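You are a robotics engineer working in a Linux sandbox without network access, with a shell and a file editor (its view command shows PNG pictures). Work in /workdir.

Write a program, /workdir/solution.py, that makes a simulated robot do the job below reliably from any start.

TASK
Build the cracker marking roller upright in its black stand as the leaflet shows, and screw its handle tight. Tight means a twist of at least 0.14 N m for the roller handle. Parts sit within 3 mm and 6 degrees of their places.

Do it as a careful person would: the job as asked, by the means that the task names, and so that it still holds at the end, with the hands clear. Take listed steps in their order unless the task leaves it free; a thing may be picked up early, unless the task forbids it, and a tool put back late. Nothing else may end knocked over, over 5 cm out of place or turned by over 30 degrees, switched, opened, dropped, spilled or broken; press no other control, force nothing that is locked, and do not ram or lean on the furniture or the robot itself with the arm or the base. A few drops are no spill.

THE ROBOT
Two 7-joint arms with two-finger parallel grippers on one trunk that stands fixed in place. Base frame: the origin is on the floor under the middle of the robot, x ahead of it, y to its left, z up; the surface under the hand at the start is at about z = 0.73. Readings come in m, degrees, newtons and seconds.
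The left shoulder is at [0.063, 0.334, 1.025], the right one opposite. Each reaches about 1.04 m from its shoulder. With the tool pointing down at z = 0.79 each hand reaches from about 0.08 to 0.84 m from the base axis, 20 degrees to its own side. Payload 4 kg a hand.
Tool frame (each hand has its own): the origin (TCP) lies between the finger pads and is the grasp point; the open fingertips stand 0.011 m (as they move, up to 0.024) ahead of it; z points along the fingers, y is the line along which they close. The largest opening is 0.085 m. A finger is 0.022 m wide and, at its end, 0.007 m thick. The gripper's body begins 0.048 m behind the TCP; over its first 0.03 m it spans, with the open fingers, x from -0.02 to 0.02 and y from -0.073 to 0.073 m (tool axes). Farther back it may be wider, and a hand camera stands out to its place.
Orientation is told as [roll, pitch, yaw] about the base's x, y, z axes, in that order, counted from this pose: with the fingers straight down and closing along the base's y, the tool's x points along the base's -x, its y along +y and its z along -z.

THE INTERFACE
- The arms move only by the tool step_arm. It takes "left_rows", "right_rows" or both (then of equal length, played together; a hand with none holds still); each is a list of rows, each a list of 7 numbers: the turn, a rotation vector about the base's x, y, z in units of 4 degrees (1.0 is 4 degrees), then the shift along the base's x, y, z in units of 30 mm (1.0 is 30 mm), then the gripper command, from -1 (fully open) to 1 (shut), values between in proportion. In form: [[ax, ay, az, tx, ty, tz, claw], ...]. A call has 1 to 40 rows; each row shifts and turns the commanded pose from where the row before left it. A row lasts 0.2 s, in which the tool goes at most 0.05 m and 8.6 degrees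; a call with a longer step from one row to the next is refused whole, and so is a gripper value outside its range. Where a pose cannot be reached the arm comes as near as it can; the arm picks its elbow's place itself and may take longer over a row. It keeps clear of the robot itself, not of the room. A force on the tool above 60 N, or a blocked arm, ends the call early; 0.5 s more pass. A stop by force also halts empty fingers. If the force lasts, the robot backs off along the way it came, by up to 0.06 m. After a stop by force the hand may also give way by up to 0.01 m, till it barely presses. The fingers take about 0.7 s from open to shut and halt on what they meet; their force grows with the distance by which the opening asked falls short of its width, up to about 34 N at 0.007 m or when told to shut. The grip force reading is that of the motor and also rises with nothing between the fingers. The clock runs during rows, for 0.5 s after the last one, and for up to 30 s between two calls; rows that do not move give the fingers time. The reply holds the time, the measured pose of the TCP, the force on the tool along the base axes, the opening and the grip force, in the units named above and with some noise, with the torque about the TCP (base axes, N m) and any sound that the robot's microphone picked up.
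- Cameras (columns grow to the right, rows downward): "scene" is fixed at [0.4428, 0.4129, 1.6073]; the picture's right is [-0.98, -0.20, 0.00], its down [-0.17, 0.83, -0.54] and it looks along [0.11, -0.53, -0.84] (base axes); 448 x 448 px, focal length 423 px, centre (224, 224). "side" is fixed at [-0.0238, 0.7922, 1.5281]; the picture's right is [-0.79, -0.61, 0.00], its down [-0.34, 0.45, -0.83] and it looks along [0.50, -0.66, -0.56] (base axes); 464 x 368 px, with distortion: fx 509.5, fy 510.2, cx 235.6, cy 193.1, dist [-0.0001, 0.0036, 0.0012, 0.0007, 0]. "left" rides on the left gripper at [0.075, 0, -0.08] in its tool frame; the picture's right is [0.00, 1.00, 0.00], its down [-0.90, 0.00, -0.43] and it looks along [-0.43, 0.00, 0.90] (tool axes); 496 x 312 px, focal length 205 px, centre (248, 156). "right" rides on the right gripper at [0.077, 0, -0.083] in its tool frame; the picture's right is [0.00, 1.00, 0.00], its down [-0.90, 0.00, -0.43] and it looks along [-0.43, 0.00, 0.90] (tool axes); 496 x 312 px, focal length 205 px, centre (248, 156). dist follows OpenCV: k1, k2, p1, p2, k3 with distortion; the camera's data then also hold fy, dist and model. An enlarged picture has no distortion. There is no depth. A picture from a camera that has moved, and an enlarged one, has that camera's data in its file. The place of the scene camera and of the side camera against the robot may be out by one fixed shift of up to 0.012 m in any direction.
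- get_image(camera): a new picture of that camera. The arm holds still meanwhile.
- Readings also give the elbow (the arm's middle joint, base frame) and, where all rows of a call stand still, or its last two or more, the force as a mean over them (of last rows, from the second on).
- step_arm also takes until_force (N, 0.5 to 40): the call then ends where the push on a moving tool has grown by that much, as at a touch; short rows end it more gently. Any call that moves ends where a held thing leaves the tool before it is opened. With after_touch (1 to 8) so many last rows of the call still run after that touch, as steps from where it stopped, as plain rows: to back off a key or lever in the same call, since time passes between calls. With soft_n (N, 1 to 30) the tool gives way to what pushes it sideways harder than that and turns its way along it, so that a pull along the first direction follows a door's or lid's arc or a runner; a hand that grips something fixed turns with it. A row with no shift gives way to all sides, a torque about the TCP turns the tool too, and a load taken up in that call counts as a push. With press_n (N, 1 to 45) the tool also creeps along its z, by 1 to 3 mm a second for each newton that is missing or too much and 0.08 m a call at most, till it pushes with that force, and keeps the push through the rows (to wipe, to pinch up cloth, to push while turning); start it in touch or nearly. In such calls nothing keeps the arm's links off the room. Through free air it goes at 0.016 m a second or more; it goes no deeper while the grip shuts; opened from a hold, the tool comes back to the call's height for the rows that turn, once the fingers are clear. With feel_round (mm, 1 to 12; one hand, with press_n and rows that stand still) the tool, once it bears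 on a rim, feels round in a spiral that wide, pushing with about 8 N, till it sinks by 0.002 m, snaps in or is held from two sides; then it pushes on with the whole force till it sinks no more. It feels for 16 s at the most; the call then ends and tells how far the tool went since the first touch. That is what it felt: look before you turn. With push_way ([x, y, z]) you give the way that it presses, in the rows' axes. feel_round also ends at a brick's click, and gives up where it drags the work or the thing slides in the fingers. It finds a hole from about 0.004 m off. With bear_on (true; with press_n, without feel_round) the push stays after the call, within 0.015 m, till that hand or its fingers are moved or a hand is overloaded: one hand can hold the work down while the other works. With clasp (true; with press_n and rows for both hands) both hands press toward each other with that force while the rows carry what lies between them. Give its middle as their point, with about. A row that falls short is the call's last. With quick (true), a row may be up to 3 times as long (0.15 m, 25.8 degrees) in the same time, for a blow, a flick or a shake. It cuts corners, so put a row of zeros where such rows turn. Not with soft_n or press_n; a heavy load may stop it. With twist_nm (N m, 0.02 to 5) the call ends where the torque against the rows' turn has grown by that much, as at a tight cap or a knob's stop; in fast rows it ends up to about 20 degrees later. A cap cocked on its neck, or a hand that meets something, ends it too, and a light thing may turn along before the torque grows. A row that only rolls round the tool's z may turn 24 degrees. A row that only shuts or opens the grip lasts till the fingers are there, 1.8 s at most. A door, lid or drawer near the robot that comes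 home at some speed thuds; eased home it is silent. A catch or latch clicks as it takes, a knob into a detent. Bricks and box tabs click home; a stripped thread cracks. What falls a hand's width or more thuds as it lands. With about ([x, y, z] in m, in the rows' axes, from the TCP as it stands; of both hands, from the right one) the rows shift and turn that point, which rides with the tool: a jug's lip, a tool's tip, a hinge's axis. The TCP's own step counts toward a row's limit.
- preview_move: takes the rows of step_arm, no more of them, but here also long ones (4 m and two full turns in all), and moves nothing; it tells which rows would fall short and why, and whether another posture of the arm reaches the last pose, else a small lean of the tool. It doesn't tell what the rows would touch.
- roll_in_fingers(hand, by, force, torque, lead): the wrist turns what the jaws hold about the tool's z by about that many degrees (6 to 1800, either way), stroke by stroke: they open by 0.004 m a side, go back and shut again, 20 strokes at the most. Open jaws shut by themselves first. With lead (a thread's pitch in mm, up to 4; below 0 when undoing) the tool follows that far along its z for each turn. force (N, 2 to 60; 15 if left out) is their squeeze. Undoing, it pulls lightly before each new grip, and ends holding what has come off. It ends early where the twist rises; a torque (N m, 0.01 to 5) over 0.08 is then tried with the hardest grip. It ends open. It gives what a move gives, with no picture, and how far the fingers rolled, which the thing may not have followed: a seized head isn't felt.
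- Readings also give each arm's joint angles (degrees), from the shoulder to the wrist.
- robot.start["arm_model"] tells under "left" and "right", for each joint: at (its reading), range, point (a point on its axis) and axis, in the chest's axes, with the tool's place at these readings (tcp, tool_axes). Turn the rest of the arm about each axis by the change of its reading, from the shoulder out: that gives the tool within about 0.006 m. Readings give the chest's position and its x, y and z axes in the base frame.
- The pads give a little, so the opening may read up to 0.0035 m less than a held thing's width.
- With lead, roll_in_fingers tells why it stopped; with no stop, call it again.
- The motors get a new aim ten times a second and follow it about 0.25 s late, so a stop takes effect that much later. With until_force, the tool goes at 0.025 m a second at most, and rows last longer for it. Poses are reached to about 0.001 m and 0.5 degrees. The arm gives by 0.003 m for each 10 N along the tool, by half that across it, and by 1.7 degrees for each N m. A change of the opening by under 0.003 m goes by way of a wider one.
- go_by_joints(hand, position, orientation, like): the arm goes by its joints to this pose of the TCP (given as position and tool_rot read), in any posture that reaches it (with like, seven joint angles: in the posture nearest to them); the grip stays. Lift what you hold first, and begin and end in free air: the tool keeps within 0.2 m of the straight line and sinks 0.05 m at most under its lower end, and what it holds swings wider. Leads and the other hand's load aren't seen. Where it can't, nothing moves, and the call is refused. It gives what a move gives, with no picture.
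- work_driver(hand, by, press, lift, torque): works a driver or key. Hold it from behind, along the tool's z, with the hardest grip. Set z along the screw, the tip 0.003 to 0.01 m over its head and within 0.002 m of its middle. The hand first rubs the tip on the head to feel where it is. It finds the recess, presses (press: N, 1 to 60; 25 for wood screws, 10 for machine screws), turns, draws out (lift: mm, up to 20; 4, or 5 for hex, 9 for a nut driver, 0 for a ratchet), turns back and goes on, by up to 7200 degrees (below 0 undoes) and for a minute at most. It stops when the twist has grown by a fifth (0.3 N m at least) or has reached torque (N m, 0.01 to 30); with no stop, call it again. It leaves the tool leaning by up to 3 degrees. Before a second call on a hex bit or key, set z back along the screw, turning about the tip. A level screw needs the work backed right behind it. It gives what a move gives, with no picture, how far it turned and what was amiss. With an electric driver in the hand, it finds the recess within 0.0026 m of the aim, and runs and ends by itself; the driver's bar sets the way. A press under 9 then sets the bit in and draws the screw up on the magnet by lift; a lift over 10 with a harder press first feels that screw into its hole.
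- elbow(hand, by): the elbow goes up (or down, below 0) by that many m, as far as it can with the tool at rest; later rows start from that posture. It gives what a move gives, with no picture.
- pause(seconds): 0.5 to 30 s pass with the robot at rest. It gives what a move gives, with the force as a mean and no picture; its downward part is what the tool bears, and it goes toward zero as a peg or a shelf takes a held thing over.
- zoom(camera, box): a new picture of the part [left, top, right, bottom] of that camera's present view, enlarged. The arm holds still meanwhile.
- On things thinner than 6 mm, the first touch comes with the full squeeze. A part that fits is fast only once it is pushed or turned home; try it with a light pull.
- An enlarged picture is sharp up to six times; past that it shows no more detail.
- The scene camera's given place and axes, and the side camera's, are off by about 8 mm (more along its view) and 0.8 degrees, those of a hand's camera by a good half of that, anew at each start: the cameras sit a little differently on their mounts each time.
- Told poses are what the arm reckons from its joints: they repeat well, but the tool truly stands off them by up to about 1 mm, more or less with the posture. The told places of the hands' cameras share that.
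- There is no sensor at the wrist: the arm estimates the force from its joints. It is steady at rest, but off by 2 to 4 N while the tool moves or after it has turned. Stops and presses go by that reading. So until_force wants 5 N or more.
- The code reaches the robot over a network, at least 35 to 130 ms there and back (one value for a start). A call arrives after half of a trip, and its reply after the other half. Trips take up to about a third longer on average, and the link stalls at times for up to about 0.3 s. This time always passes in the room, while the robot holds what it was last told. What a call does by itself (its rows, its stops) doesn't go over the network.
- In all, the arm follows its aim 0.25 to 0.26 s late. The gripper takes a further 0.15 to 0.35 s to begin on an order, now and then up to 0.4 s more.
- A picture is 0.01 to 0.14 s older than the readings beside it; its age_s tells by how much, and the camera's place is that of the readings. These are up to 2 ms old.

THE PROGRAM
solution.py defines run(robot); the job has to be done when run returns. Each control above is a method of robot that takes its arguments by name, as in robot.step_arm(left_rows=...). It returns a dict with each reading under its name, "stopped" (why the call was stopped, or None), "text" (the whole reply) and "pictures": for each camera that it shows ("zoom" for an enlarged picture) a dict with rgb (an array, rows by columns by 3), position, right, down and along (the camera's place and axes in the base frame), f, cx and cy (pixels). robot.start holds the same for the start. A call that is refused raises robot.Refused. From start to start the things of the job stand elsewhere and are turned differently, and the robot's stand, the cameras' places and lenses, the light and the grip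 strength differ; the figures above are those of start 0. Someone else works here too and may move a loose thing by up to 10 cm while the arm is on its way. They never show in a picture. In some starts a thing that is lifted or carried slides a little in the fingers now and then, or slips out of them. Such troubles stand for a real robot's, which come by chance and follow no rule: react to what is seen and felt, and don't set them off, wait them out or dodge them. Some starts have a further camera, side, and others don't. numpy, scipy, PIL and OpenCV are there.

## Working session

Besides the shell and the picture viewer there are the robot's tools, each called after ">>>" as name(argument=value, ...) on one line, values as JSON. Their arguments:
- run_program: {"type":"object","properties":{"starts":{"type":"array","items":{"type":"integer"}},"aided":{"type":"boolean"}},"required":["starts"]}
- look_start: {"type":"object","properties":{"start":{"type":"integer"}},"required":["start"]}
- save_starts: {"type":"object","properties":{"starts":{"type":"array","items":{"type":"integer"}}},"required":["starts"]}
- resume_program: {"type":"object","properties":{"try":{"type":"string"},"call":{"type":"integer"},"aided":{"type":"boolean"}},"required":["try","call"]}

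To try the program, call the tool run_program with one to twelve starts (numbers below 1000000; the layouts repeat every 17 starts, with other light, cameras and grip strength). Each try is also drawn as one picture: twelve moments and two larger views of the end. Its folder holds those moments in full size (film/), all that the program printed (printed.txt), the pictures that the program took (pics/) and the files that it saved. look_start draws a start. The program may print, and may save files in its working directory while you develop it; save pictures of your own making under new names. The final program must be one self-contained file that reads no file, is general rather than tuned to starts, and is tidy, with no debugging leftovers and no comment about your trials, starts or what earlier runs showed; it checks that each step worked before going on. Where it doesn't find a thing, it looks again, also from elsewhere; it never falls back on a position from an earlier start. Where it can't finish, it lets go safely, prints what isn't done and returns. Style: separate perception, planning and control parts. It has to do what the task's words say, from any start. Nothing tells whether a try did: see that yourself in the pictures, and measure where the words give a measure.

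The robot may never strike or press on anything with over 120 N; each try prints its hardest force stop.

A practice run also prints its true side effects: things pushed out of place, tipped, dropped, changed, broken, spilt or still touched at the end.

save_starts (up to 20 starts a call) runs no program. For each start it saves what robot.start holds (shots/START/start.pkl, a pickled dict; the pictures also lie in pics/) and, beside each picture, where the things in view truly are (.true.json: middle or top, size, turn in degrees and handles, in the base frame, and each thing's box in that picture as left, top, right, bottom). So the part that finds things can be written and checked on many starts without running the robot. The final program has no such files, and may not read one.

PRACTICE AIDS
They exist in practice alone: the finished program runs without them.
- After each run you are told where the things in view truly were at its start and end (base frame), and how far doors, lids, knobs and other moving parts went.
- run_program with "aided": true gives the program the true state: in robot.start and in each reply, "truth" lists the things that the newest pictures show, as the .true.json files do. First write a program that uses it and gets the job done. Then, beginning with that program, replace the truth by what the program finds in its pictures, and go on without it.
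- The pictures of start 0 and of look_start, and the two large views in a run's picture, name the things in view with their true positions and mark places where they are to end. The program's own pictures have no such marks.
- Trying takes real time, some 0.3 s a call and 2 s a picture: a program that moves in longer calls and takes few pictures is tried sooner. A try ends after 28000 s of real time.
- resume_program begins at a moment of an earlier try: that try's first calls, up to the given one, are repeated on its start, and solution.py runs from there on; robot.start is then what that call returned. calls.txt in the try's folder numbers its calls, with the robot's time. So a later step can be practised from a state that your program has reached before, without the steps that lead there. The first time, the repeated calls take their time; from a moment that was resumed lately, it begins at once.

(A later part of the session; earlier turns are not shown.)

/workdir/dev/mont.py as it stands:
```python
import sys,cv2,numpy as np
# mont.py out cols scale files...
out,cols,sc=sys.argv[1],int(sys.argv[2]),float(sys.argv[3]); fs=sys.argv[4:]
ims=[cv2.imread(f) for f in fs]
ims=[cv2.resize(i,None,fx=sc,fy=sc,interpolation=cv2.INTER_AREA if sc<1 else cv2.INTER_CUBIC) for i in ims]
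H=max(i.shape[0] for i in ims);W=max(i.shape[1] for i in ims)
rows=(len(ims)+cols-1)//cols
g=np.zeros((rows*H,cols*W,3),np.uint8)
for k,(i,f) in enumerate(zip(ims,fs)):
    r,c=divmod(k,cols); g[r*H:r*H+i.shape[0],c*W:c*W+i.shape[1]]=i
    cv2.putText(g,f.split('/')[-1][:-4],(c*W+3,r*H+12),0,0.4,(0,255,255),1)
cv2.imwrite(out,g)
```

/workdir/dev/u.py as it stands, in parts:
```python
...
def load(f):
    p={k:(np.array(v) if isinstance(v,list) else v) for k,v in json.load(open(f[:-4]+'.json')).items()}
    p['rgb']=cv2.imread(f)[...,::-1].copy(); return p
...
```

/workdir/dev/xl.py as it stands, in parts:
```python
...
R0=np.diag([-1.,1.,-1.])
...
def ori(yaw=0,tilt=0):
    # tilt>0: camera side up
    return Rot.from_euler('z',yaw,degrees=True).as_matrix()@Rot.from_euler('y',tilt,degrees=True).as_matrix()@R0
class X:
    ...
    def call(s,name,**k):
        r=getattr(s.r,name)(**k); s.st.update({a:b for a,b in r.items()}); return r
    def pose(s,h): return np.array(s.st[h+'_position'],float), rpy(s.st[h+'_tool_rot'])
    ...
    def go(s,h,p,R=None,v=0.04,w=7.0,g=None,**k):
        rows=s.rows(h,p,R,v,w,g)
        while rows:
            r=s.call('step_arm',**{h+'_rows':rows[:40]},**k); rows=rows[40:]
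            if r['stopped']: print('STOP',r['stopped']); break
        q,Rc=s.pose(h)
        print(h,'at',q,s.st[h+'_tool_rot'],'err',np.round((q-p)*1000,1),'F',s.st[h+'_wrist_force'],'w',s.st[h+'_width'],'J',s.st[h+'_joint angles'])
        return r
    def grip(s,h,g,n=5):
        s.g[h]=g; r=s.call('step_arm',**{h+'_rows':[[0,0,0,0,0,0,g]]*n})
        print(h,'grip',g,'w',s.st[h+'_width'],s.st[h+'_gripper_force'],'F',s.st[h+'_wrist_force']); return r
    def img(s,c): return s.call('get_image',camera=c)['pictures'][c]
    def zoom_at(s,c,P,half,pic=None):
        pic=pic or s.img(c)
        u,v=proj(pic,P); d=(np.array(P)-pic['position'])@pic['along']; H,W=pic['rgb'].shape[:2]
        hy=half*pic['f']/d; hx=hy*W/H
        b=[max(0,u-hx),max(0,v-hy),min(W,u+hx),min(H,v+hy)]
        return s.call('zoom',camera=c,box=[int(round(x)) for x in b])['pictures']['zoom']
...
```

View /tmp/a.png

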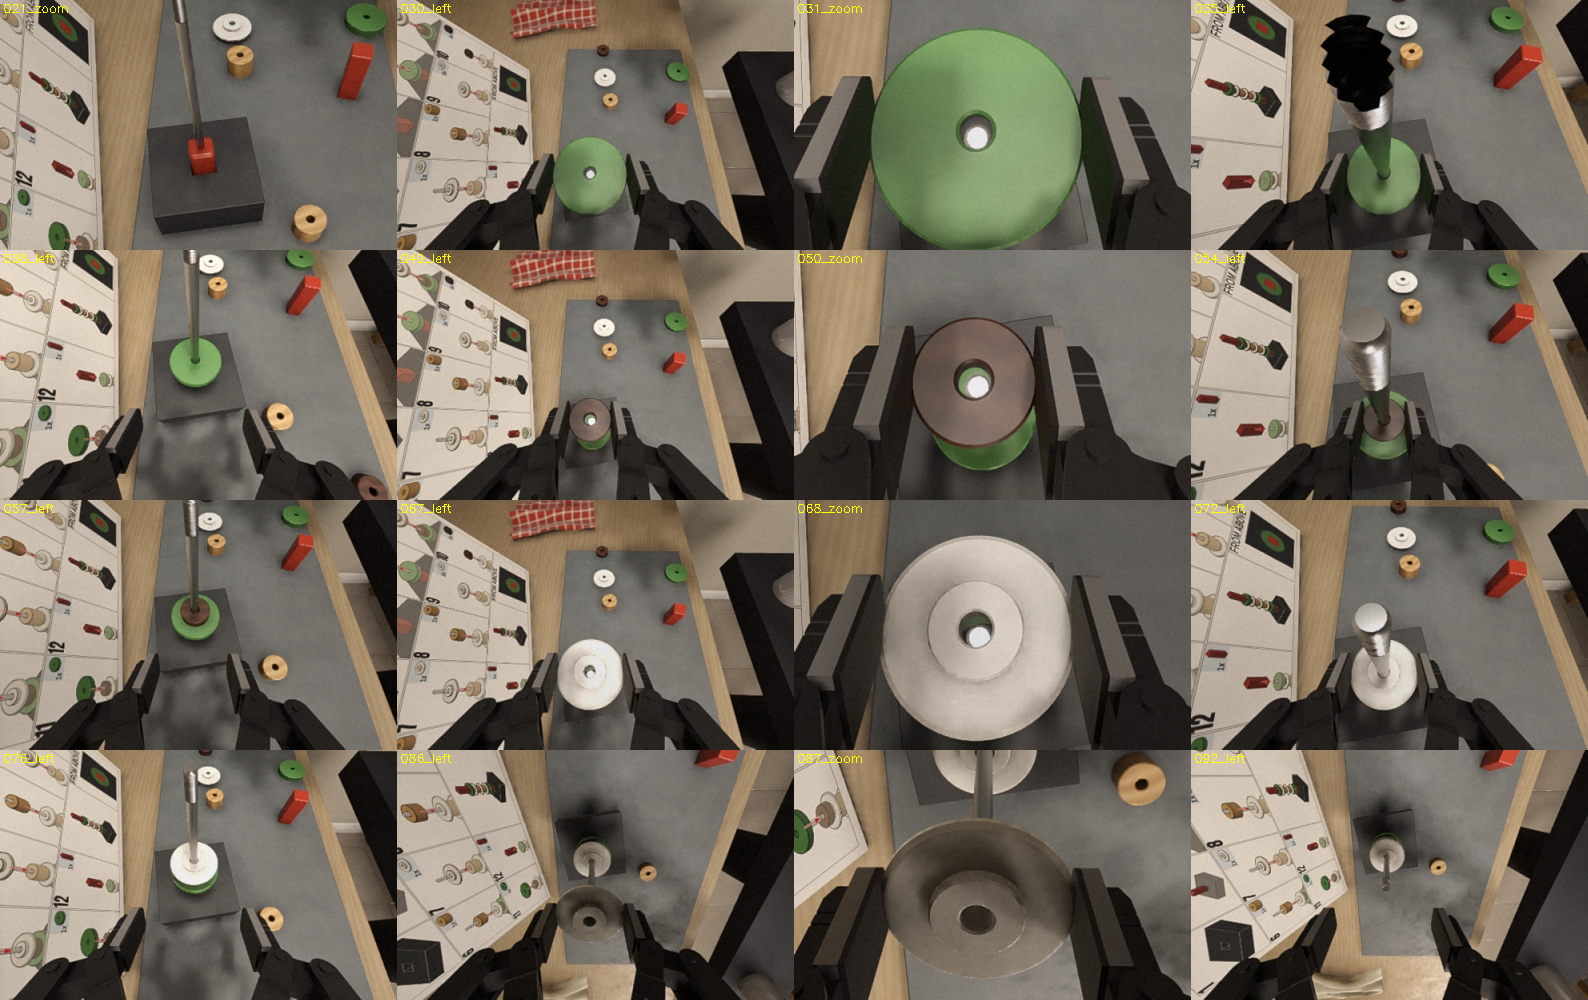

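```bash
cd /workdir; tail -2 runs/006_start1/calls.txt; cat > solution.py <<'E'
import sys,os; sys.path.insert(0,'/workdir/dev')
from xl import *
def tr(x,name,near,c):
    r=x.call('get_image',camera=c)
    for t in r['truth']:
        if (name in t['name'] and np.linalg.norm(np.array(t['centre'])-near)<0.05) or 'axle' in t['name']: print('   TRUTH',t['name'],t['centre'],t['yaw'],t['tilt'],'exp',np.round(near,4))
    return r['pictures'][c]
def ztip(w): return 0.024-0.9*0.0571*(1-np.cos(np.arcsin((w/2-0.0046)/0.0571)))
def G(w): return 1-2*w/0.085
def run(robot):
    x=X(robot); h='left'; top=0.806+0.046
    A=np.array([0.563,-0.112,0])
    x.go('left',[0.45,0.35,1.0],ori(120))
    h='right'
    x.go(h,[0.45,-0.3,1.02],ori(120))
    x.go(h,[0.45,-0.3,1.02],ori(240))
    for name,c,D,T,yaw,th,e in [('long',(0.525,-0.294),.034,.022,240,47,(0.0015,0)),('long',(0.452,-0.058),.034,.022,240,47,(0,0.002)),('wheel',(0.536,-0.368),.054,.012,240,47,(0.002,0)),('short',(0.54,-0.457),.034,.012,200,47,(0.0025,0)),('ring',(0.346,-0.386),.058,.010,180,10,(0,0.0025))]:
        R=ori(yaw,th); u=R.T@[0,0,1]
        inh=np.array([-0.011 if th>30 else 0,0,ztip(D)])+u*(T/2-(0.0015 if th>30 else 0.0035))
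        C=np.array([*c,0.74+T/2]); off=R@inh
        x.go(h,C-off+[0,0,0.24],R,g=G(D+0.02))
        x.go(h,C-off+[0,0,0.02],R)
        x.go(h,C-off,R,v=0.007)
        x.grip(h,1,5)
        x.go(h,C-off+[0,0,0.23],R)
        for f in (1,0):
            E=np.array([*e,0])*f
            x.go(h,A+E+[0,0,0.946+T/2+0.006]-off,R)
            pic=tr(x,name,A+[0,0,0.946+T/2+0.006],h)
            if f: x.zoom_at(h,A+[0,0,0.95],0.02,pic)
            r=x.go(h,A+E+[0,0,0.946-0.008]-off,R,v=0.004,until_force=6)
            if not r['stopped']: break
        x.go(h,A+[0,0,top+T/2+0.002]-off,R,v=0.005,until_force=6)
        x.grip(h,G(D+0.02),5)
        top+=T
        p,_=x.pose(h)
        x.go(h,p-R[:,2]*0.06,R)
        p,_=x.pose(h)
        x.go(h,[p[0],p[1],1.0],R)
    R=ori(257)
    x.go(h,[0.386,-0.253,1.0],R,g=G(0.05))
    x.go(h,[0.386,-0.253,0.795],R)
    x.grip(h,1,5)
    x.go(h,[0.386,-0.253,1.01],R)
    x.go(h,A+[0,0,1.01],R)
    pic=tr(x,'handle',A+[0,0,0.985],h)
    x.zoom_at(h,A+[0,0,0.96],0.04,pic)
    x.go(h,A+[0,0,0.985],R,v=0.003,until_force=5)
    pic=tr(x,'handle',A+[0,0,0.975],h)
    print(x.st['text'])
E
```

```text
74 109.9 s get_image
75 111.3 s step_arm
```

>>> resume_program(try="runs/006_start1", call=75, aided=true)

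```text
start 1: the program ran to its end; ended at 249 s after 83 calls; force stops 1, the hardest at 60 N; side effects: none; picture: runs/007_start1/film.png
truly, at the start (base frame, m): roller stand middle [0.563, -0.112, 0.76], turned 99.0 degrees; roller axle middle [0.38, -0.12, 0.752], turned 99.0 degrees; guide ring middle [0.346, -0.386, 0.745], turned -71.0 degrees; short spacer middle [0.353, 0.027, 0.746], turned -141.0 degrees; marking wheel middle [0.431, 0.13, 0.746], turned 124.0 degrees; long spacer middle [0.525, -0.294, 0.751], turned 82.0 degrees; marking wheel middle [0.536, -0.368, 0.746], turned 142.0 degrees; long spacer middle [0.452, -0.058, 0.751], turned -114.0 degrees; marking wheel middle [0.53, 0.069, 0.746], turned 71.0 degrees; short spacer middle [0.54, -0.457, 0.746], turned -15.0 degrees; guide ring middle [0.624, 0.131, 0.745], turned -31.0 degrees; roller handle middle [0.386, -0.253, 0.77], turned -13.0 degrees; grey prep board middle [0.48, -0.11, 0.735], turned -90.0 degrees
truly, at the end (base frame, m): roller stand middle [0.563, -0.112, 0.76], turned 99.0 degrees; roller axle middle [0.563, -0.112, 0.846], turned -81.0 degrees; guide ring middle [0.346, -0.386, 0.745], turned -71.0 degrees; short spacer middle [0.562, -0.112, 0.822], turned -138.0 degrees; marking wheel middle [0.563, -0.113, 0.846], turned 128.0 degrees; long spacer middle [0.563, -0.113, 0.863], turned 81.0 degrees; marking wheel middle [0.563, -0.113, 0.902], turned 142.0 degrees; long spacer middle [0.564, -0.113, 0.885], turned -113.0 degrees; marking wheel middle [0.563, -0.112, 0.834], turned 72.0 degrees; short spacer middle [0.563, -0.113, 0.914], turned -17.0 degrees; guide ring middle [0.563, -0.112, 0.811], turned -32.0 degrees; roller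 handle middle [0.386, -0.253, 0.77], turned -13.0 degrees; grey prep board middle [0.48, -0.11, 0.735], turned -90.0 degrees; leaflet middle [0.795, -0.172, 0.863], turned -79.0 degrees; cream cloth middle [0.707, 0.4, 0.739], its own corners [[0.584, 0.305, 0.731], [0.591, 0.456, 0.731], [0.829, 0.501, 0.731], [0.828, 0.34, 0.731]], 43% lying open
.4] w 0.0 J [170.0, -40.7, 118.7, 83.7, -135.6, -71.1, 123.9]
   TRUTH roller axle [0.563, -0.112, 0.846] -81.0 0 exp [ 0.563 -0.112  0.957]
STOP stopped in row 4 (right hand): the force on the tool changed by as much as was asked; the commanded pose now lies on the row's line, as far along as the tool got
right at [ 0.5598 -0.1123  0.9699] [-0.1, 10.2, 179.7] err [ 0.1 -0.3 14.6] F [0.5, 0.1, 0.9] w 0.0 J [169.7, -41.0, 118.3, 84.6, -134.8, -70.3, 123.0]
STOP stopped in row 3 (right hand): the force on the tool changed by as much as was asked; the commanded pose now lies on the row's line, as far along as the tool got
right at [ 0.5602 -0.1122  0.97  ] [-0.1, 10.2, 179.7] err [ 0.5 -0.2 25.7] F [0.1, -1.1, 0.8] w 0.0 J [169.6, -41.2, 117.8, 84.6, -134.4, -70.6, 122.8]
right grip -0.8352941176470587 w 0.078 0.0 F [0.2, -1.5, -0.1]
right at [ 0.5491 -0.1125  1.0293] [0.2, 9.8, -179.7] err [-0.4 -0.5  1. ] F [0.2, -0.6, 0.2] w 0.078 J [169.1, -37.5, 115.0, 79.0, -138.3, -78.4, 126.5]
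right at [ 0.5488 -0.1117  0.9994] [-0.1, 10.1, 179.7] err [-0.3  0.8 -0.6] F [0.1, -0.6, 0.6] w 0.078 J [168.9, -38.6, 116.2, 83.2, -136.8, -73.7, 123.8]
STOP stopped in row 9 (right hand): the arm was blocked (upper arm on something outside); the commanded pose is now the measured one
right at [ 0.4526 -0.1945  1.0018] [2.2, 4.4, -134.0] err [66.6 58.5  1.8] F [0.2, 0.3, 0.6] w 0.05 J [143.8, -42.6, 86.8, 101.2, -133.7, -80.5, 161.7]
STOP stopped in row 2 (right hand): the arm was blocked; the commanded pose is now the measured one
right at [ 0.4461 -0.1993  0.9881] [4.2, 3.5, -130.4] err [ 60.1  53.7 193.1] F [0.3, -1.1, -0.3] w 0.05 J [143.9, -40.3, 89.6, 104.3, -133.8, -77.1, 164.9]
right grip 1 w 0.0 22.0 F [-0.1, -1.6, 0.1]
STOP stopped in row 3 (right hand): the arm was blocked (upper arm on something outside); the commanded pose is now the measured one
right at [ 0.4353 -0.2037  1.001 ] [5.4, 2.9, -124.6] err [49.3 49.3 -9. ] F [0.0, -0.8, -0.5] w 0.0 J [141.8, -39.2, 86.1, 105.1, -134.4, -78.8, 169.9]
right at [ 0.5245 -0.1384  1.0073] [1.6, 0.6, -109.4] err [-38.5 -26.4  -2.7] F [0.1, -0.9, 0.4] w 0.0 J [167.8, -71.5, 63.6, 80.0, -103.8, -117.5, 175.4]
   TRUTH roller axle [0.563, -0.112, 0.846] -81.0 0 exp [ 0.563 -0.112  0.985]
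right at [ 0.5257 -0.1361  1.005 ] [1.8, 0.5, -109.5] err [-37.3 -24.1  20. ] F [-0.3, -0.1, -0.9] w 0.0 J [168.1, -71.6, 64.1, 79.8, -103.5, -117.3, 175.4]
   TRUTH roller axle [0.563, -0.112, 0.846] -81.0 0 exp [ 0.563 -0.112  0.975]
taken
```

```bash
cd /workdir; sed -E 's/the force on the tool changed.*/FORCE/; s/right at //' runs/007_start1/printed.txt | grep -v "TRUTH roller axle.* 0 exp" | cut -c1-175 | head -72 | awk 'NR<=6 || /STOP|TRUTH|grip 1/ || (NR>48)'
```

```text
left at [0.4512 0.3512 0.9999] [0.0, -0.3, 120.0] err [ 1.2  1.2 -0.1] F [1.5, -0.7, 1.3] w 0.0852 J [-28.1, 17.2, -32.6, 98.1, 10.1, 67.8, 52.8]
[ 0.451  -0.3002  1.0191] [0.0, -0.1, 120.0] err [ 1.  -0.2 -0.9] F [-1.1, 1.4, -1.0] w 0.0852 J [35.1, 14.8, 39.7, 97.5, -10.0, 71.3, -53.1]
[ 0.4494 -0.3005  1.0213] [0.0, 0.0, -120.1] err [-0.6 -0.5  1.3] F [-0.9, 1.3, 0.1] w 0.0852 J [19.6, 12.9, 19.4, 97.0, -4.5, 70.8, 60.7]
[ 0.5199 -0.3006  1.0058] [-0.2, 47.1, -119.8] err [-0.5  1.3  0.7] F [-1.0, 1.2, -2.1] w 0.0544 J [-11.9, 20.6, 18.4, 110.4, -60.6, 67.2, 123.6]
[ 0.5206 -0.3029  0.7839] [0.4, 47.1, -119.8] err [ 0.2 -1.  -1.2] F [-1.1, 1.4, -1.2] w 0.0544 J [-17.7, 49.2, 11.8, 119.0, -85.8, 55.9, 164.4]
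[ 0.5199 -0.3015  0.7654] [-0.4, 47.1, -120.4] err [-0.5  0.4  0.3] F [-0.8, 1.1, -1.3] w 0.0544 J [-18.0, 52.0, 11.2, 118.6, -87.6, 55.7, 166.6]
right grip 1 w 0.0336 26.6 F [0.1, 1.4, -0.9]
   TRUTH long spacer [0.565, -0.111, 0.963] 82.0 0 exp [ 0.563 -0.112  0.963]
right grip 1 w 0.0336 26.8 F [1.1, -0.6, -0.5]
   TRUTH long spacer [0.563, -0.11, 0.963] -114.0 0 exp [ 0.563 -0.112  0.963]
STOP stopped in row 6 (right hand): the force on the tool passed its limit at 60 N (the readings are from after the stop); the commanded pose is now the measured one
right grip 1 w 0.0536 27.0 F [-0.4, 0.7, 0.7]
STOP stopped in row 6 (right hand): the arm was blocked (forearm on something outside); the commanded pose is now the measured one
   TRUTH marking wheel [0.566, -0.114, 0.956] 143.0 2 exp [ 0.563 -0.112  0.958]
STOP stopped in row 5 (right hand): FORCE
   TRUTH marking wheel [0.562, -0.111, 0.958] 143.0 2 exp [ 0.563 -0.112  0.958]
right grip 1 w 0.0336 26.4 F [-0.9, 0.6, -0.6]
[ 0.5306 -0.4612  0.9955] [0.3, 47.2, -159.6] err [-0.8 -1.1  0.4] F [1.1, 1.5, -1.9] w 0.0336 J [-5.0, 18.1, 43.0, 121.4, -78.4, 55.0, 120.1]
[ 0.5576 -0.1135  0.977 ] [0.1, 47.1, -160.2] err [ 0.7  1.6 -0.1] F [-0.3, -0.1, -0.9] w 0.0336 J [54.2, 17.5, 34.8, 125.2, -140.3, 9.3, 132.8]
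   TRUTH short spacer [0.566, -0.111, 0.958] -15.0 1 exp [ 0.563 -0.112  0.958]
[ 0.5567 -0.1164  0.957 ] [0.1, 47.1, -159.7] err [-0.2 -1.3 -0.1] F [1.1, 2.1, 2.7] w 0.0336 J [55.1, 20.7, 37.9, 127.3, -141.5, 15.0, 134.0]
[ 0.5543 -0.1148  0.9357] [-0.5, 46.8, -160.2] err [-0.1  0.3  0.6] F [-1.2, -0.9, -1.0] w 0.0336 J [56.2, 24.4, 39.9, 128.9, -143.6, 19.8, 134.6]
right grip -0.2705882352941178 w 0.0536 0.0 F [-0.9, -0.3, -1.6]
[ 0.5132 -0.13    0.9768] [0.2, 47.1, -159.6] err [ 0.1 -0.3  0.1] F [-1.7, -1.1, -1.2] w 0.0536 J [66.5, 13.3, 47.2, 133.2, -145.1, 11.8, 138.9]
[ 0.5126 -0.1298  0.9993] [0.1, 47.0, -160.1] err [-0.6  0.2 -0.7] F [-1.4, -0.5, -1.7] w 0.0536 J [68.5, 9.0, 47.0, 130.8, -143.9, 5.0, 137.8]
[ 0.343  -0.3858  1.0028] [-0.4, 10.1, -179.9] err [0.3 0.2 0.5] F [-1.8, -1.8, -0.9] w 0.0788 J [66.1, -21.9, 59.9, 123.5, -157.2, -59.3, 163.5]
[ 0.343  -0.3856  0.7884] [0.0, 9.9, -179.9] err [0.3 0.4 6.1] F [-2.5, -2.0, -0.4] w 0.0788 J [157.1, -26.0, 175.7, 144.9, -95.2, 1.4, 114.4]
[ 0.3434 -0.3867  0.7756] [-0.3, 9.6, 179.8] err [ 0.7 -0.7 13.3] F [-2.5, -2.1, 0.1] w 0.0788 J [156.7, -29.1, 175.5, 145.0, -157.4, 3.1, 176.7]
right grip 1 w 0.0 20.8 F [-2.7, -2.6, -0.7]
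[ 0.3424 -0.3859  0.9914] [0.0, 10.3, 179.8] err [-0.3  0.1 -0.9] F [-2.3, -1.6, -1.8] w 0.0 J [68.3, -22.2, 61.7, 125.4, -155.2, -57.2, 161.1]
[ 0.5595 -0.109   0.9738] [0.0, 9.7, -179.7] err [-0.2  0.5 -0.5] F [-1.0, -0.4, -0.7] w 0.0 J [170.7, -40.7, 119.4, 83.4, -136.0, -71.0, 124.5]
STOP stopped in row 4 (right hand): FORCE
[ 0.5596 -0.1094  0.9702] [0.0, 9.8, -179.7] err [-0.1  0.1 14.9] F [-0.9, -1.0, 0.5] w 0.0 J [170.5, -41.0, 119.0, 83.9, -135.4, -70.6, 123.9]
[ 0.5601 -0.1123  0.9741] [-0.1, 9.8, 179.7] err [ 0.4 -0.3 -0.2] F [-0.8, -0.7, -0.4] w 0.0 J [170.0, -40.7, 118.7, 83.7, -135.6, -71.1, 123.9]
STOP stopped in row 4 (right hand): FORCE
[ 0.5598 -0.1123  0.9699] [-0.1, 10.2, 179.7] err [ 0.1 -0.3 14.6] F [0.5, 0.1, 0.9] w 0.0 J [169.7, -41.0, 118.3, 84.6, -134.8, -70.3, 123.0]
STOP stopped in row 3 (right hand): FORCE
[ 0.5602 -0.1122  0.97  ] [-0.1, 10.2, 179.7] err [ 0.5 -0.2 25.7] F [0.1, -1.1, 0.8] w 0.0 J [169.6, -41.2, 117.8, 84.6, -134.4, -70.6, 122.8]
right grip -0.8352941176470587 w 0.078 0.0 F [0.2, -1.5, -0.1]
[ 0.5491 -0.1125  1.0293] [0.2, 9.8, -179.7] err [-0.4 -0.5  1. ] F [0.2, -0.6, 0.2] w 0.078 J [169.1, -37.5, 115.0, 79.0, -138.3, -78.4, 126.5]
```

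View /workdir/runs/007_start1/film.png

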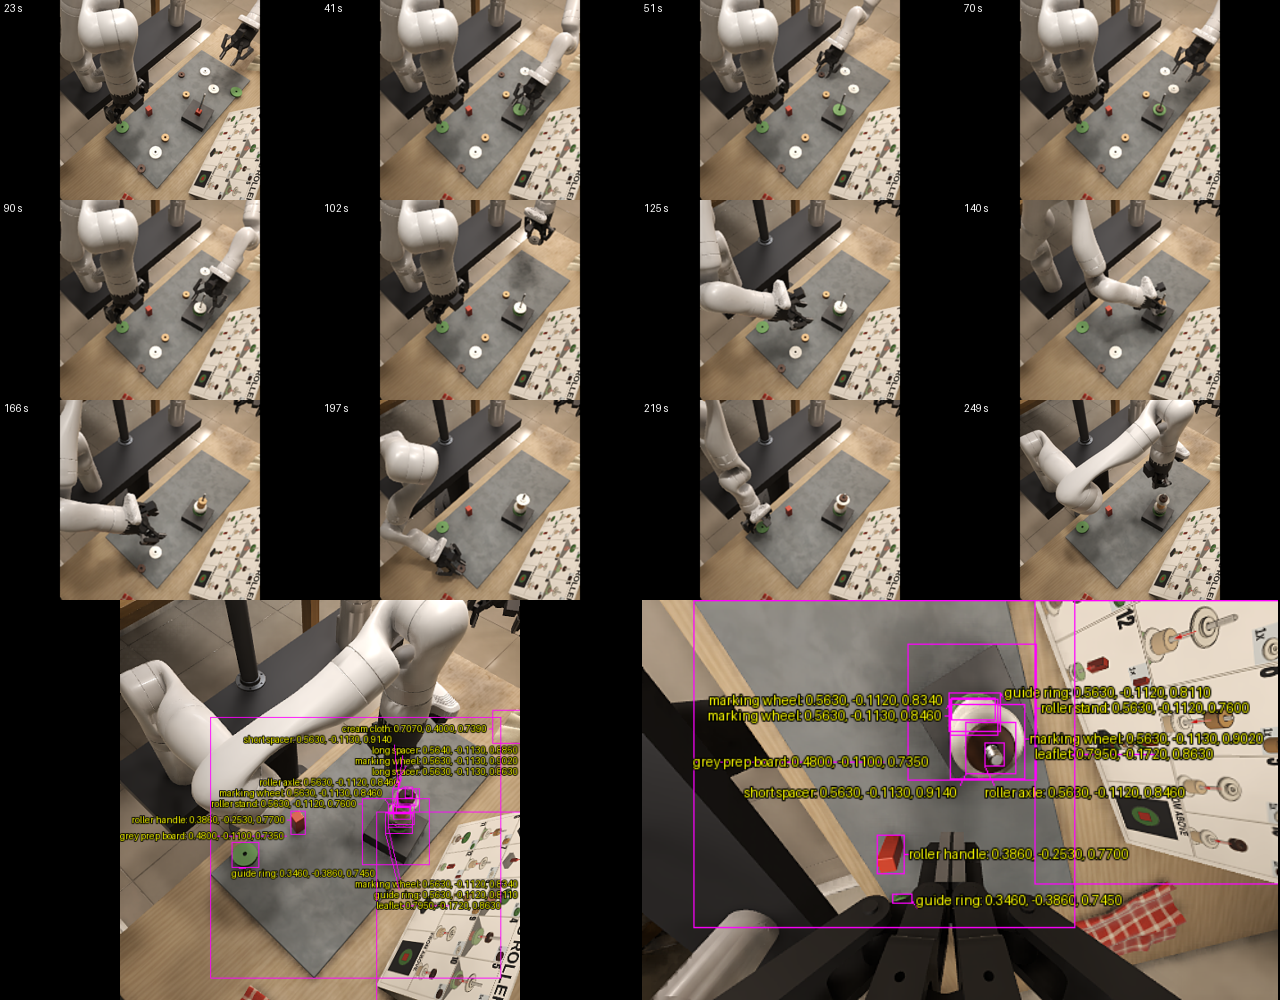

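```bash
cd /workdir; cat > dev/kin.py <<'E'
import numpy as np
from scipy.spatial.transform import Rotation as Rot
def skew(a): return np.array([[0,-a[2],a[1]],[a[2],0,-a[0]],[-a[1],a[0],0]])
class Kin:
    def __init__(s,start,h):
        m=start['arm_model'][h]; C=np.array(start['chest axes']).T; c=np.array(start['chest position'])
        s.at=np.radians(m['at']); s.lo,s.hi=np.radians(m['range']).T
        s.P=np.array(m['point'])@C.T+c; s.A=np.array(m['axis'])@C.T; s.A/=np.linalg.norm(s.A,axis=1)[:,None]
        s.tcp=C@m['tcp']+c; s.R=C@np.array(m['tool_axes']).T
    def fk(s,q):
        q=np.atleast_2d(q); n=len(q); R=np.tile(np.eye(3),(n,1,1)); t=np.zeros((n,3)); P=[];A=[]
        for i in range(7):
            P.append(R@s.P[i]+t); A.append(R@s.A[i])
            K=skew(s.A[i]); a=(q[:,i]-s.at[i])[:,None,None]
            Ri=np.eye(3)+np.sin(a)*K+(1-np.cos(a))*(K@K)
            t=t+np.einsum('nij,nj->ni',R,s.P[i]-Ri@s.P[i]); R=R@Ri
        return R@s.tcp+t,R@s.R,np.stack(P,1),np.stack(A,1)
    def ik(s,p,R,q,it=30):
        q=np.array(np.atleast_2d(q),float)
        for _ in range(it):
            pc,Rc,P,A=s.fk(q)
            e=np.concatenate([p-pc,0.3*Rot.from_matrix(R@Rc.transpose(0,2,1)).as_rotvec()],1)
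            J=np.concatenate([np.cross(A,pc[:,None]-P),0.3*A],2).transpose(0,2,1)
            d=np.einsum('nij,ni->nj',J,np.linalg.solve(J@J.transpose(0,2,1)+1e-4*np.eye(6),e[...,None])[...,0])
            d*=np.minimum(1,0.4/np.maximum(1e-9,np.abs(d).max(1)))[:,None]
            q=np.clip(q+d,s.lo,s.hi)
        return q,np.linalg.norm(e,axis=1)
E
cat > /tmp/t.py <<'E'
import sys,re,pickle; sys.path.insert(0,'/workdir/dev')
from kin import *; from xl import rpy
np.set_printoptions(precision=4,suppress=True,linewidth=150)
st=pickle.load(open('shots/1/start.pkl','rb'))
K={h:Kin(st,h) for h in('left','right')}
for h in K:
    p,R,P,A=K[h].fk(np.zeros(7)); print(h,p,R[0].tolist()); print(np.hstack([P[0],A[0]]))
prev=None
for f in('006','007'):
  for l in open(f'runs/{f}_start1/printed.txt'):
    m=re.match(r'(left|right) at \[(.*?)\] (\[.*?\]) .* J (\[.*\])',l)
    if m:
        h=m[1];p=np.array(m[2].split(),float);R=rpy(eval(m[3]));q=np.radians(eval(m[4]))
        pc,Rc,P,A=K[h].fk(q)
        s=''
        if prev and prev[0]==h:
            qq=prev[3]; rv=Rot.from_matrix(R@prev[2].T).as_rotvec()
            for t in np.linspace(0,1,21)[1:]: qq,e=K[h].ik(prev[1]+t*(p-prev[1]),Rot.from_rotvec(t*rv).as_matrix()@prev[2],qq,3)
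            s='move %.2f %3.0f pred-err %.1f'%(np.linalg.norm(p-prev[1]),np.degrees(np.linalg.norm(rv)),np.degrees(np.abs(qq[0]-q)).max())
        if prev and np.linalg.norm(p-prev[1])>0.1: print(h,np.round(1000*np.linalg.norm(pc[0]-p),1),s,'elb',P[0,3].round(2),'wr',P[0,5].round(2))
        prev=(h,p,R,q)
    elif 'outside' in l or '60 N' in l: print(l[:90]); 
E
python3 /tmp/t.py | awk 'NR<17 || NR>30'
```

```text
left [[0.0597 0.3289 2.0694]] [[-0.9999999560178551, 0.0006650007992054279, 7.629063561034088e-05], [-0.0006649157817558443, -1.0000000167702756, 6.503547693015158e-05], [7.649390013071558e-05, 6.506467452033454e-05, 1.0000000949750742]]
[[ 0.0598  0.3301  0.8964  0.      0.     -1.    ]
 [ 0.0598  0.3355  1.0248 -0.0004  1.      0.    ]
 [ 0.0598  0.3418  1.2352  0.0001  0.      1.    ]
 [ 0.0598  0.3355  1.4455 -0.0005  1.     -0.    ]
 [ 0.0597  0.3291  1.6539  0.      0.      1.    ]
 [ 0.0598  0.3289  1.7599 -0.0005  1.     -0.0001]
 [ 0.0598  0.3288  1.9273  0.0001  0.0001  1.    ]]
right [[ 0.0601 -0.3286  2.0695]] [[-1.0000004607100474, 0.0003140225624575644, 0.0001719209735683292], [-0.00031439463161179576, -1.0000005874754814, -0.00012775907046658978], [0.0001724407462502665, -0.0001282132001529528, 1.0000003470603982]]
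[[ 0.06   -0.3299  0.8964  0.      0.      1.    ]
 [ 0.0601 -0.3353  1.0248 -0.0004  1.      0.    ]
 [ 0.06   -0.3416  1.2352 -0.0001  0.     -1.    ]
 [ 0.06   -0.3352  1.4456 -0.0003  1.      0.0001]
 [ 0.06   -0.3289  1.654  -0.0001  0.0001 -1.    ]
 [ 0.06   -0.3287  1.76   -0.0003  1.      0.0001]
 [ 0.06   -0.3286  1.9274 -0.0002  0.0001 -1.    ]]
left 0.4 move 0.19  47 pred-err 0.4 elb [0.23 0.34 1.41] wr [0.43 0.13 1.29]
left 1.0 move 0.20   0 pred-err 0.6 elb [0.33 0.29 1.34] wr [0.43 0.13 1.09]
left 0.6 move 0.22   0 pred-err 0.6 elb [0.23 0.34 1.41] wr [0.43 0.13 1.29]
left 0.5 move 0.28   0 pred-err 1.2 elb [0.36 0.12 1.23] wr [ 0.56 -0.11  1.28]
left 0.8 move 0.10   1 pred-err 2.3 elb [0.36 0.23 1.3 ] wr [ 0.56 -0.01  1.28]
left 0.7 move 0.38  30 pred-err 0.3 elb [0.16 0.39 1.43] wr [0.45 0.35 1.31]
right 0.4  elb [ 0.16 -0.27  1.43] wr [ 0.45 -0.3   1.33]
right 0.5 move 0.22   1 pred-err 0.1 elb [ 0.36 -0.43  1.3 ] wr [ 0.41 -0.5   0.99]
right 0.3 move 0.23   1 pred-err 0.2 elb [ 0.21 -0.37  1.42] wr [ 0.41 -0.5   1.21]
right 0.5 move 0.19   1 pred-err 0.3 elb [ 0.23 -0.31  1.41] wr [ 0.45 -0.32  1.19]
right 0.6 move 0.13   1 pred-err 0.5 elb [ 0.12 -0.32  1.44] wr [ 0.33 -0.26  1.21]
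right 0.6 move 0.22   1 pred-err 7.5 elb [ 0.34 -0.19  1.3 ] wr [ 0.33 -0.26  1.  ]
right 0.8 move 0.23   0 pred-err 2.2 elb [ 0.12 -0.29  1.44] wr [ 0.33 -0.26  1.21]
right 0.9 move 0.12   0 pred-err 1.1 elb [ 0.23 -0.27  1.41] wr [ 0.45 -0.31  1.19]
STOP stopped in row 6 (right hand): the force on the tool passed its limit at 60 N (the re
right 0.7 move 0.19   1 pred-err 0.3 elb [ 0.25 -0.35  1.4 ] wr [ 0.42 -0.54  1.21]
right 1.0 move 0.22   0 pred-err 0.2 elb [ 0.39 -0.42  1.27] wr [ 0.42 -0.57  0.99]
STOP stopped in row 6 (right hand): the arm was blocked (forearm on something outside); th
right 0.1 move 0.19   0 pred-err 0.6 elb [ 0.29 -0.37  1.38] wr [ 0.42 -0.57  1.17]
right 0.5 move 0.25   0 pred-err 1.0 elb [ 0.23 -0.27  1.4 ] wr [ 0.45 -0.32  1.18]
right 0.7 move 0.30  39 pred-err 1.0 elb [ 0.19 -0.34  1.43] wr [ 0.32 -0.54  1.22]
right 0.8 move 0.22   1 pred-err 0.2 elb [ 0.38 -0.42  1.28] wr [ 0.32 -0.54  0.99]
right 1.0 move 0.23   0 pred-err 0.8 elb [ 0.19 -0.35  1.42] wr [ 0.32 -0.54  1.21]
right 0.5 move 0.35   0 pred-err 0.4 elb [ 0.14 -0.23  1.43] wr [ 0.34 -0.19  1.19]
right 0.9 move 0.31  42 pred-err 18.1 elb [ 0.01 -0.47  1.42] wr [ 0.29 -0.39  1.31]
right 0.7 move 0.21   0 pred-err 13.0 elb [ 0.24 -0.38  1.4 ] wr [ 0.29 -0.39  1.09]
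right 0.6 move 0.22   1 pred-err 7.2 elb [ 0.01 -0.48  1.42] wr [ 0.29 -0.39  1.3 ]
right 0.5 move 0.35   1 pred-err 7.9 elb [ 0.33 -0.36  1.35] wr [ 0.51 -0.11  1.28]
STOP stopped in row 9 (right hand): the arm was blocked (upper arm on something outside); 
right 0.7 move 0.13  46 pred-err 5.6 elb [ 0.29 -0.49  1.34] wr [ 0.43 -0.2   1.31]
STOP stopped in row 3 (right hand): the arm was blocked (upper arm on something outside); 
right 1.0 move 0.11  16 pred-err 12.3 elb [ 0.45 -0.41  1.16] wr [ 0.51 -0.14  1.32]
```

```bash
cd /workdir; cat > solution.py <<'E'
import sys,os; sys.path.insert(0,'/workdir/dev')
from xl import *; from kin import *
def eul(R): return [float(a) for a in Rot.from_matrix(R@R0).as_euler('xyz',degrees=True)]
def run(robot):
    x=X(robot); K={h:Kin(robot.start,h) for h in('left','right')}
    def gj(h,p,R,seed):
        q,e=K[h].ik(np.array(p),R,np.radians(seed)); t=x.st['t']
        try:
            r=x.call('go_by_joints',hand=h,position=list(p),orientation=eul(R),like=[float(a) for a in np.degrees(q[0])])
        except robot.Refused as ex: print('REF',ex); return
        print(h,'like',np.degrees(q[0]).round(1),e.round(4),'got',r[h+'_joint angles'],'err',((x.pose(h)[0]-p)*1000).round(1),'dt %.1f'%(r['t']-t),r['stopped'],[k for k in r['text'].split('\n') if not k.startswith(('left_','right_','t:','chest'))])
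    gj('right',[0.4,-0.25,0.95],ori(-20),[-10,30,-50,100,20,60,140])
    gj('right',[0.4,-0.25,0.95],ori(180),[30,30,30,100,-20,60,0])
    gj('right',[0.35,-0.15,0.9],ori(180),[60,30,30,100,-20,60,0])
    gj('left',[0.45,0.2,1.1],ori(90,47),[-20,30,-50,100,0,40,70])
    gj('left',[0.55,0.1,1.15],ori(90,110),[-33,53,-25,114,-74,95,159])
    x.img('left')
    gj('left',[0.55,0.1,1.35],ori(90,110),[-33,33,-25,114,-74,95,159])
    x.img('left')
    gj('left',[0.45,0.2,1.3],ori(120,110),[-33,33,-25,114,-74,95,159])
    x.img('left')
    gj('left',[0.45,0.12,1.1],ori(0),[14,19,-22,74,7,87,144])
    x.img('left')
    x.call('zoom',camera='left',box=[93,0,403,195])
    x.call('zoom',camera='left',box=[110,185,210,248])
    x.call('zoom',camera='left',box=[290,185,390,248])
    x.call('zoom',camera='left',box=[120,180,380,280])
E
```

```text
(no output)
```

>>> run_program(starts=[0])

```text
start 0: the program ran to its end; ended at 22 s after 16 calls; force stops 0; side effects: none; picture: runs/008_start0/film.png
truly, at the start (base frame, m): roller stand middle [0.656, -0.075, 0.76], turned -19.0 degrees; roller axle middle [0.48, -0.07, 0.752], turned 98.0 degrees; guide ring middle [0.712, -0.344, 0.745], turned 115.0 degrees; short spacer middle [0.457, 0.109, 0.746], turned -84.0 degrees; marking wheel middle [0.573, 0.042, 0.746], turned -163.0 degrees; long spacer middle [0.44, -0.279, 0.751], turned -31.0 degrees; marking wheel middle [0.648, -0.235, 0.746], turned -126.0 degrees; long spacer middle [0.714, 0.138, 0.751], turned 122.0 degrees; marking wheel middle [0.421, 0.19, 0.746], turned 28.0 degrees; short spacer middle [0.603, -0.359, 0.746], turned 144.0 degrees; guide ring middle [0.545, 0.135, 0.745], turned 120.0 degrees; roller handle middle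 [0.802, -0.09, 0.742], turned 41.0 degrees; grey prep board middle [0.58, -0.06, 0.735], turned -90.0 degrees
truly, at the end (base frame, m): roller stand middle [0.656, -0.075, 0.76], turned -19.0 degrees; roller axle middle [0.48, -0.07, 0.752], turned 98.0 degrees; guide ring middle [0.712, -0.344, 0.745], turned 115.0 degrees; short spacer middle [0.457, 0.109, 0.746], turned -84.0 degrees; marking wheel middle [0.573, 0.042, 0.746], turned -163.0 degrees; long spacer middle [0.44, -0.279, 0.751], turned -31.0 degrees; marking wheel middle [0.648, -0.235, 0.746], turned -126.0 degrees; long spacer middle [0.714, 0.138, 0.751], turned 122.0 degrees; marking wheel middle [0.421, 0.19, 0.746], turned 28.0 degrees; short spacer middle [0.603, -0.359, 0.746], turned 144.0 degrees; guide ring middle [0.545, 0.135, 0.745], turned 120.0 degrees; roller handle middle [0.802, -0.09, 0.742], turned 41.0 degrees; grey prep board middle [0.58, -0.06, 0.735], turned -90.0 degrees
right like [-23.2  17.7 -45.6 110.7  14.9  57.5 130.8] [0.] got [-22.4, 17.5, -44.4, 110.7, 14.3, 57.6, 131.8] err [-0.1 -0.3  0.3] dt 2.4 None []
right like [ 40.2  13.1  33.  112.8  -8.5  56.5  -3.2] [0.] got [36.6, 12.7, 28.4, 112.6, -7.1, 56.4, -4.7] err [-0.1  0.   0.1] dt 7.5 None []
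right like [ 63.5  18.4  40.3 119.3 -16.   47.6 -13.7] [0.] got [62.4, 18.2, 39.0, 119.3, -15.5, 47.6, -14.1] err [-0.5 -0.4 -0.1] dt 1.9 None []
left like [-59.5  31.2 -70.6  95.5 -18.8  68.   89.9] [0.] got [-59.4, 31.1, -70.2, 95.5, -18.9, 68.3, 90.1] err [ 0.1  0.4 -0.2] dt 5.0 None []
REF it found no way there; nothing moved
REF it found no way there; nothing moved
REF it found no way there; nothing moved
left like [ 13.4  19.5 -22.   74.4   7.2  87.5 145.5] [0.] got [12.8, 19.6, -22.8, 74.3, 7.4, 87.7, 145.0] err [ 0.  -0.1  0.2] dt 4.4 None []
```

```bash
cd /workdir; python3 dev/mont.py /tmp/a.png 3 1 $(ls runs/008_start0/pics/*.png | grep -v 000_ | tail -16); tail -qn1 runs/008_start0/pics/*zoom.json
```

```text
{"position": [0.3748, 0.1198, 1.1813], "right": [-0.0046, 1.0, -0.0015], "down": [0.9031, 0.0048, 0.4295], "along": [0.4295, 0.0006, -0.9031], "f": 327.8, "cx": 248.0, "cy": 249.6, "age_s": 0.029}{"position": [0.3748, 0.1198, 1.1813], "right": [-0.0047, 1.0, -0.0015], "down": [0.9031, 0.0049, 0.4295], "along": [0.4295, 0.0007, -0.9031], "f": 1014.5, "cx": 683.8, "cy": -143.6, "age_s": 0.042}{"position": [0.3748, 0.1198, 1.1813], "right": [-0.0048, 1.0, -0.0015], "down": [0.9031, 0.005, 0.4294], "along": [0.4294, 0.0007, -0.9031], "f": 1014.5, "cx": -207.6, "cy": -143.6, "age_s": 0.046}{"position": [0.3749, 0.1198, 1.1812], "right": [-0.0049, 1.0, -0.0015], "down": [0.9032, 0.0051, 0.4293], "along": [0.4293, 0.0008, -0.9032], "f": 390.8, "cx": 244.2, "cy": 14.8, "age_s": 0.026}
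```

View /tmp/a.png

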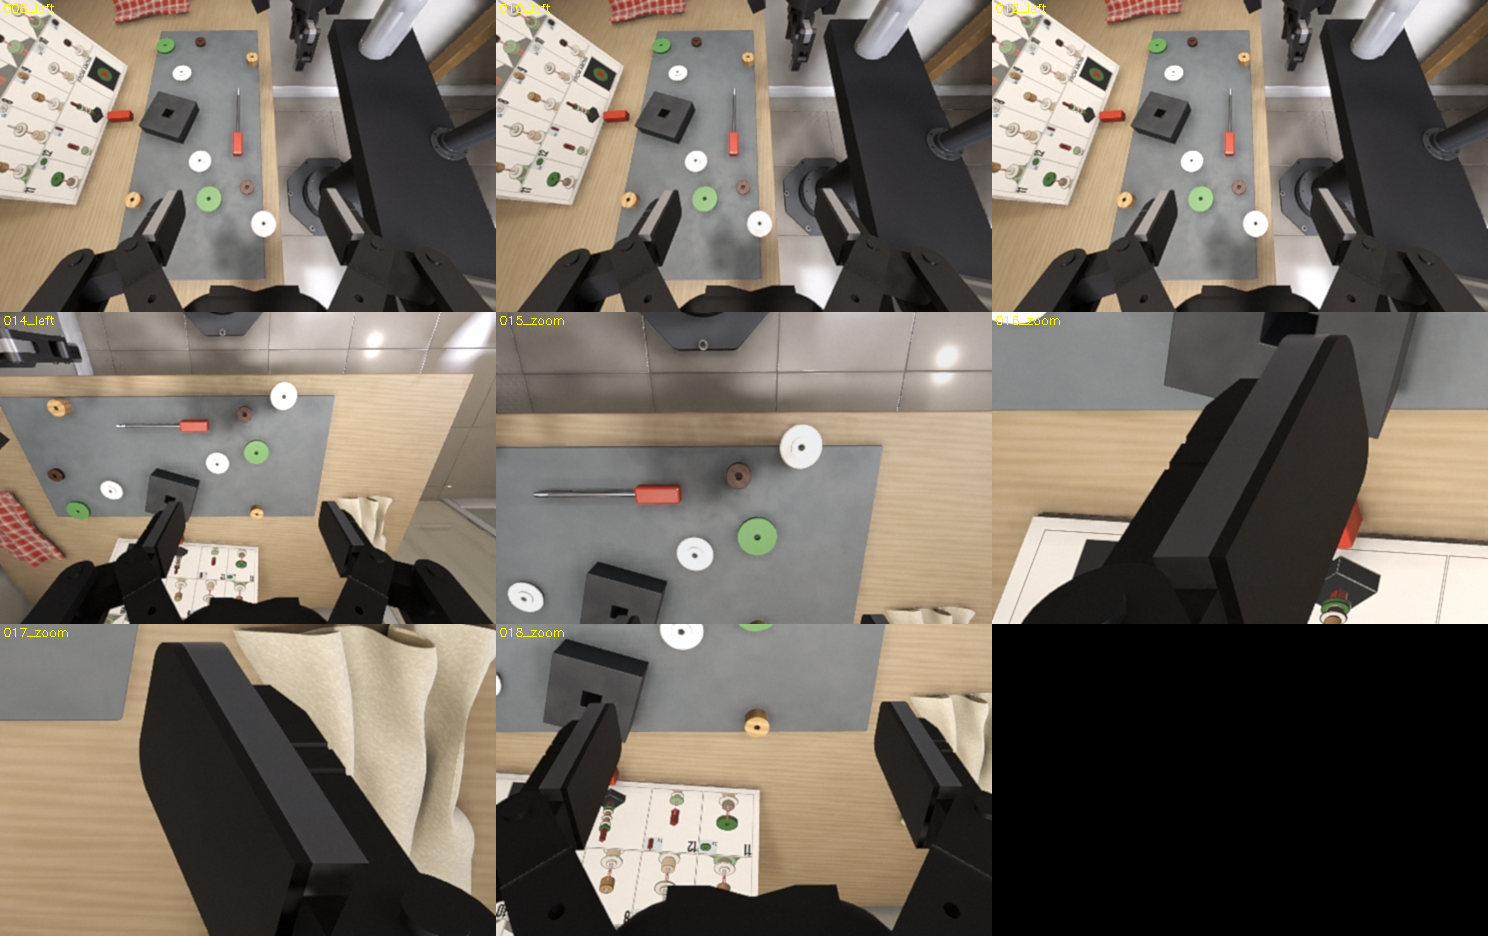

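```bash
cd /workdir; python3 - <<'E'
s=open('solution.py').read()
s=s[:s.index("    gj('right',[0.4,-0.25,0.95],ori(-20)")].replace("print('REF',ex)","print('REF',ex,np.degrees(q[0]).round(1),e.round(4))")
s+='''    gj('right',[0.35,-0.25,0.9],ori(0),[-10,30,-50,100,20,60,140])
    gj('left',[0.45,0.2,1.1],ori(90,47),[-20,30,-50,100,0,40,70])
    gj('left',[0.55,0.1,1.15],ori(90,80),[-33,53,-25,114,-74,95,159])
    gj('left',[0.55,0.1,1.15],ori(90,110),[-33,53,-25,114,-74,95,159])
    x.go('left',[0.55,0.1,1.15],ori(90,110))
    x.img('left')
    x.go('left',[0.55,0.1,1.4],ori(90,110))
    x.img('left')
    x.go('left',[0.7,0.2,1.3],ori(115,115))
    x.img('left')
    gj('left',[0.45,0.2,1.1],ori(90,47),[-20,30,-50,100,0,40,70])
    gj('left',[0.55,0.2,0.85],ori(90,47),[-20,30,-50,100,0,40,70])
    gj('left',[0.55,0.2,0.80],ori(100,47),[-20,30,-50,100,0,40,70])
    gj('left',[0.55,0.2,0.77],ori(110,47),[-20,30,-50,100,0,40,70])
    gj('left',[0.55,0.2,0.9],ori(110,47),[-20,30,-50,100,0,40,70])
    gj('left',[0.55,0.2,0.9],ori(110,47),[-60,70,-90,100,0,40,70])
    gj('left',[0.55,0.2,0.9],ori(110,47),[-20,30,-20,100,0,40,70])
    gj('left',[0.55,0.2,0.9],ori(110,47),[-20,30,-20,100,170,-40,-110])
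    gj('left',[0.55,0.2,0.9],ori(200,47),[-20,30,-20,100,0,40,0])
'''
open('solution.py','w').write(s)
E
```

```text
(no output)
```

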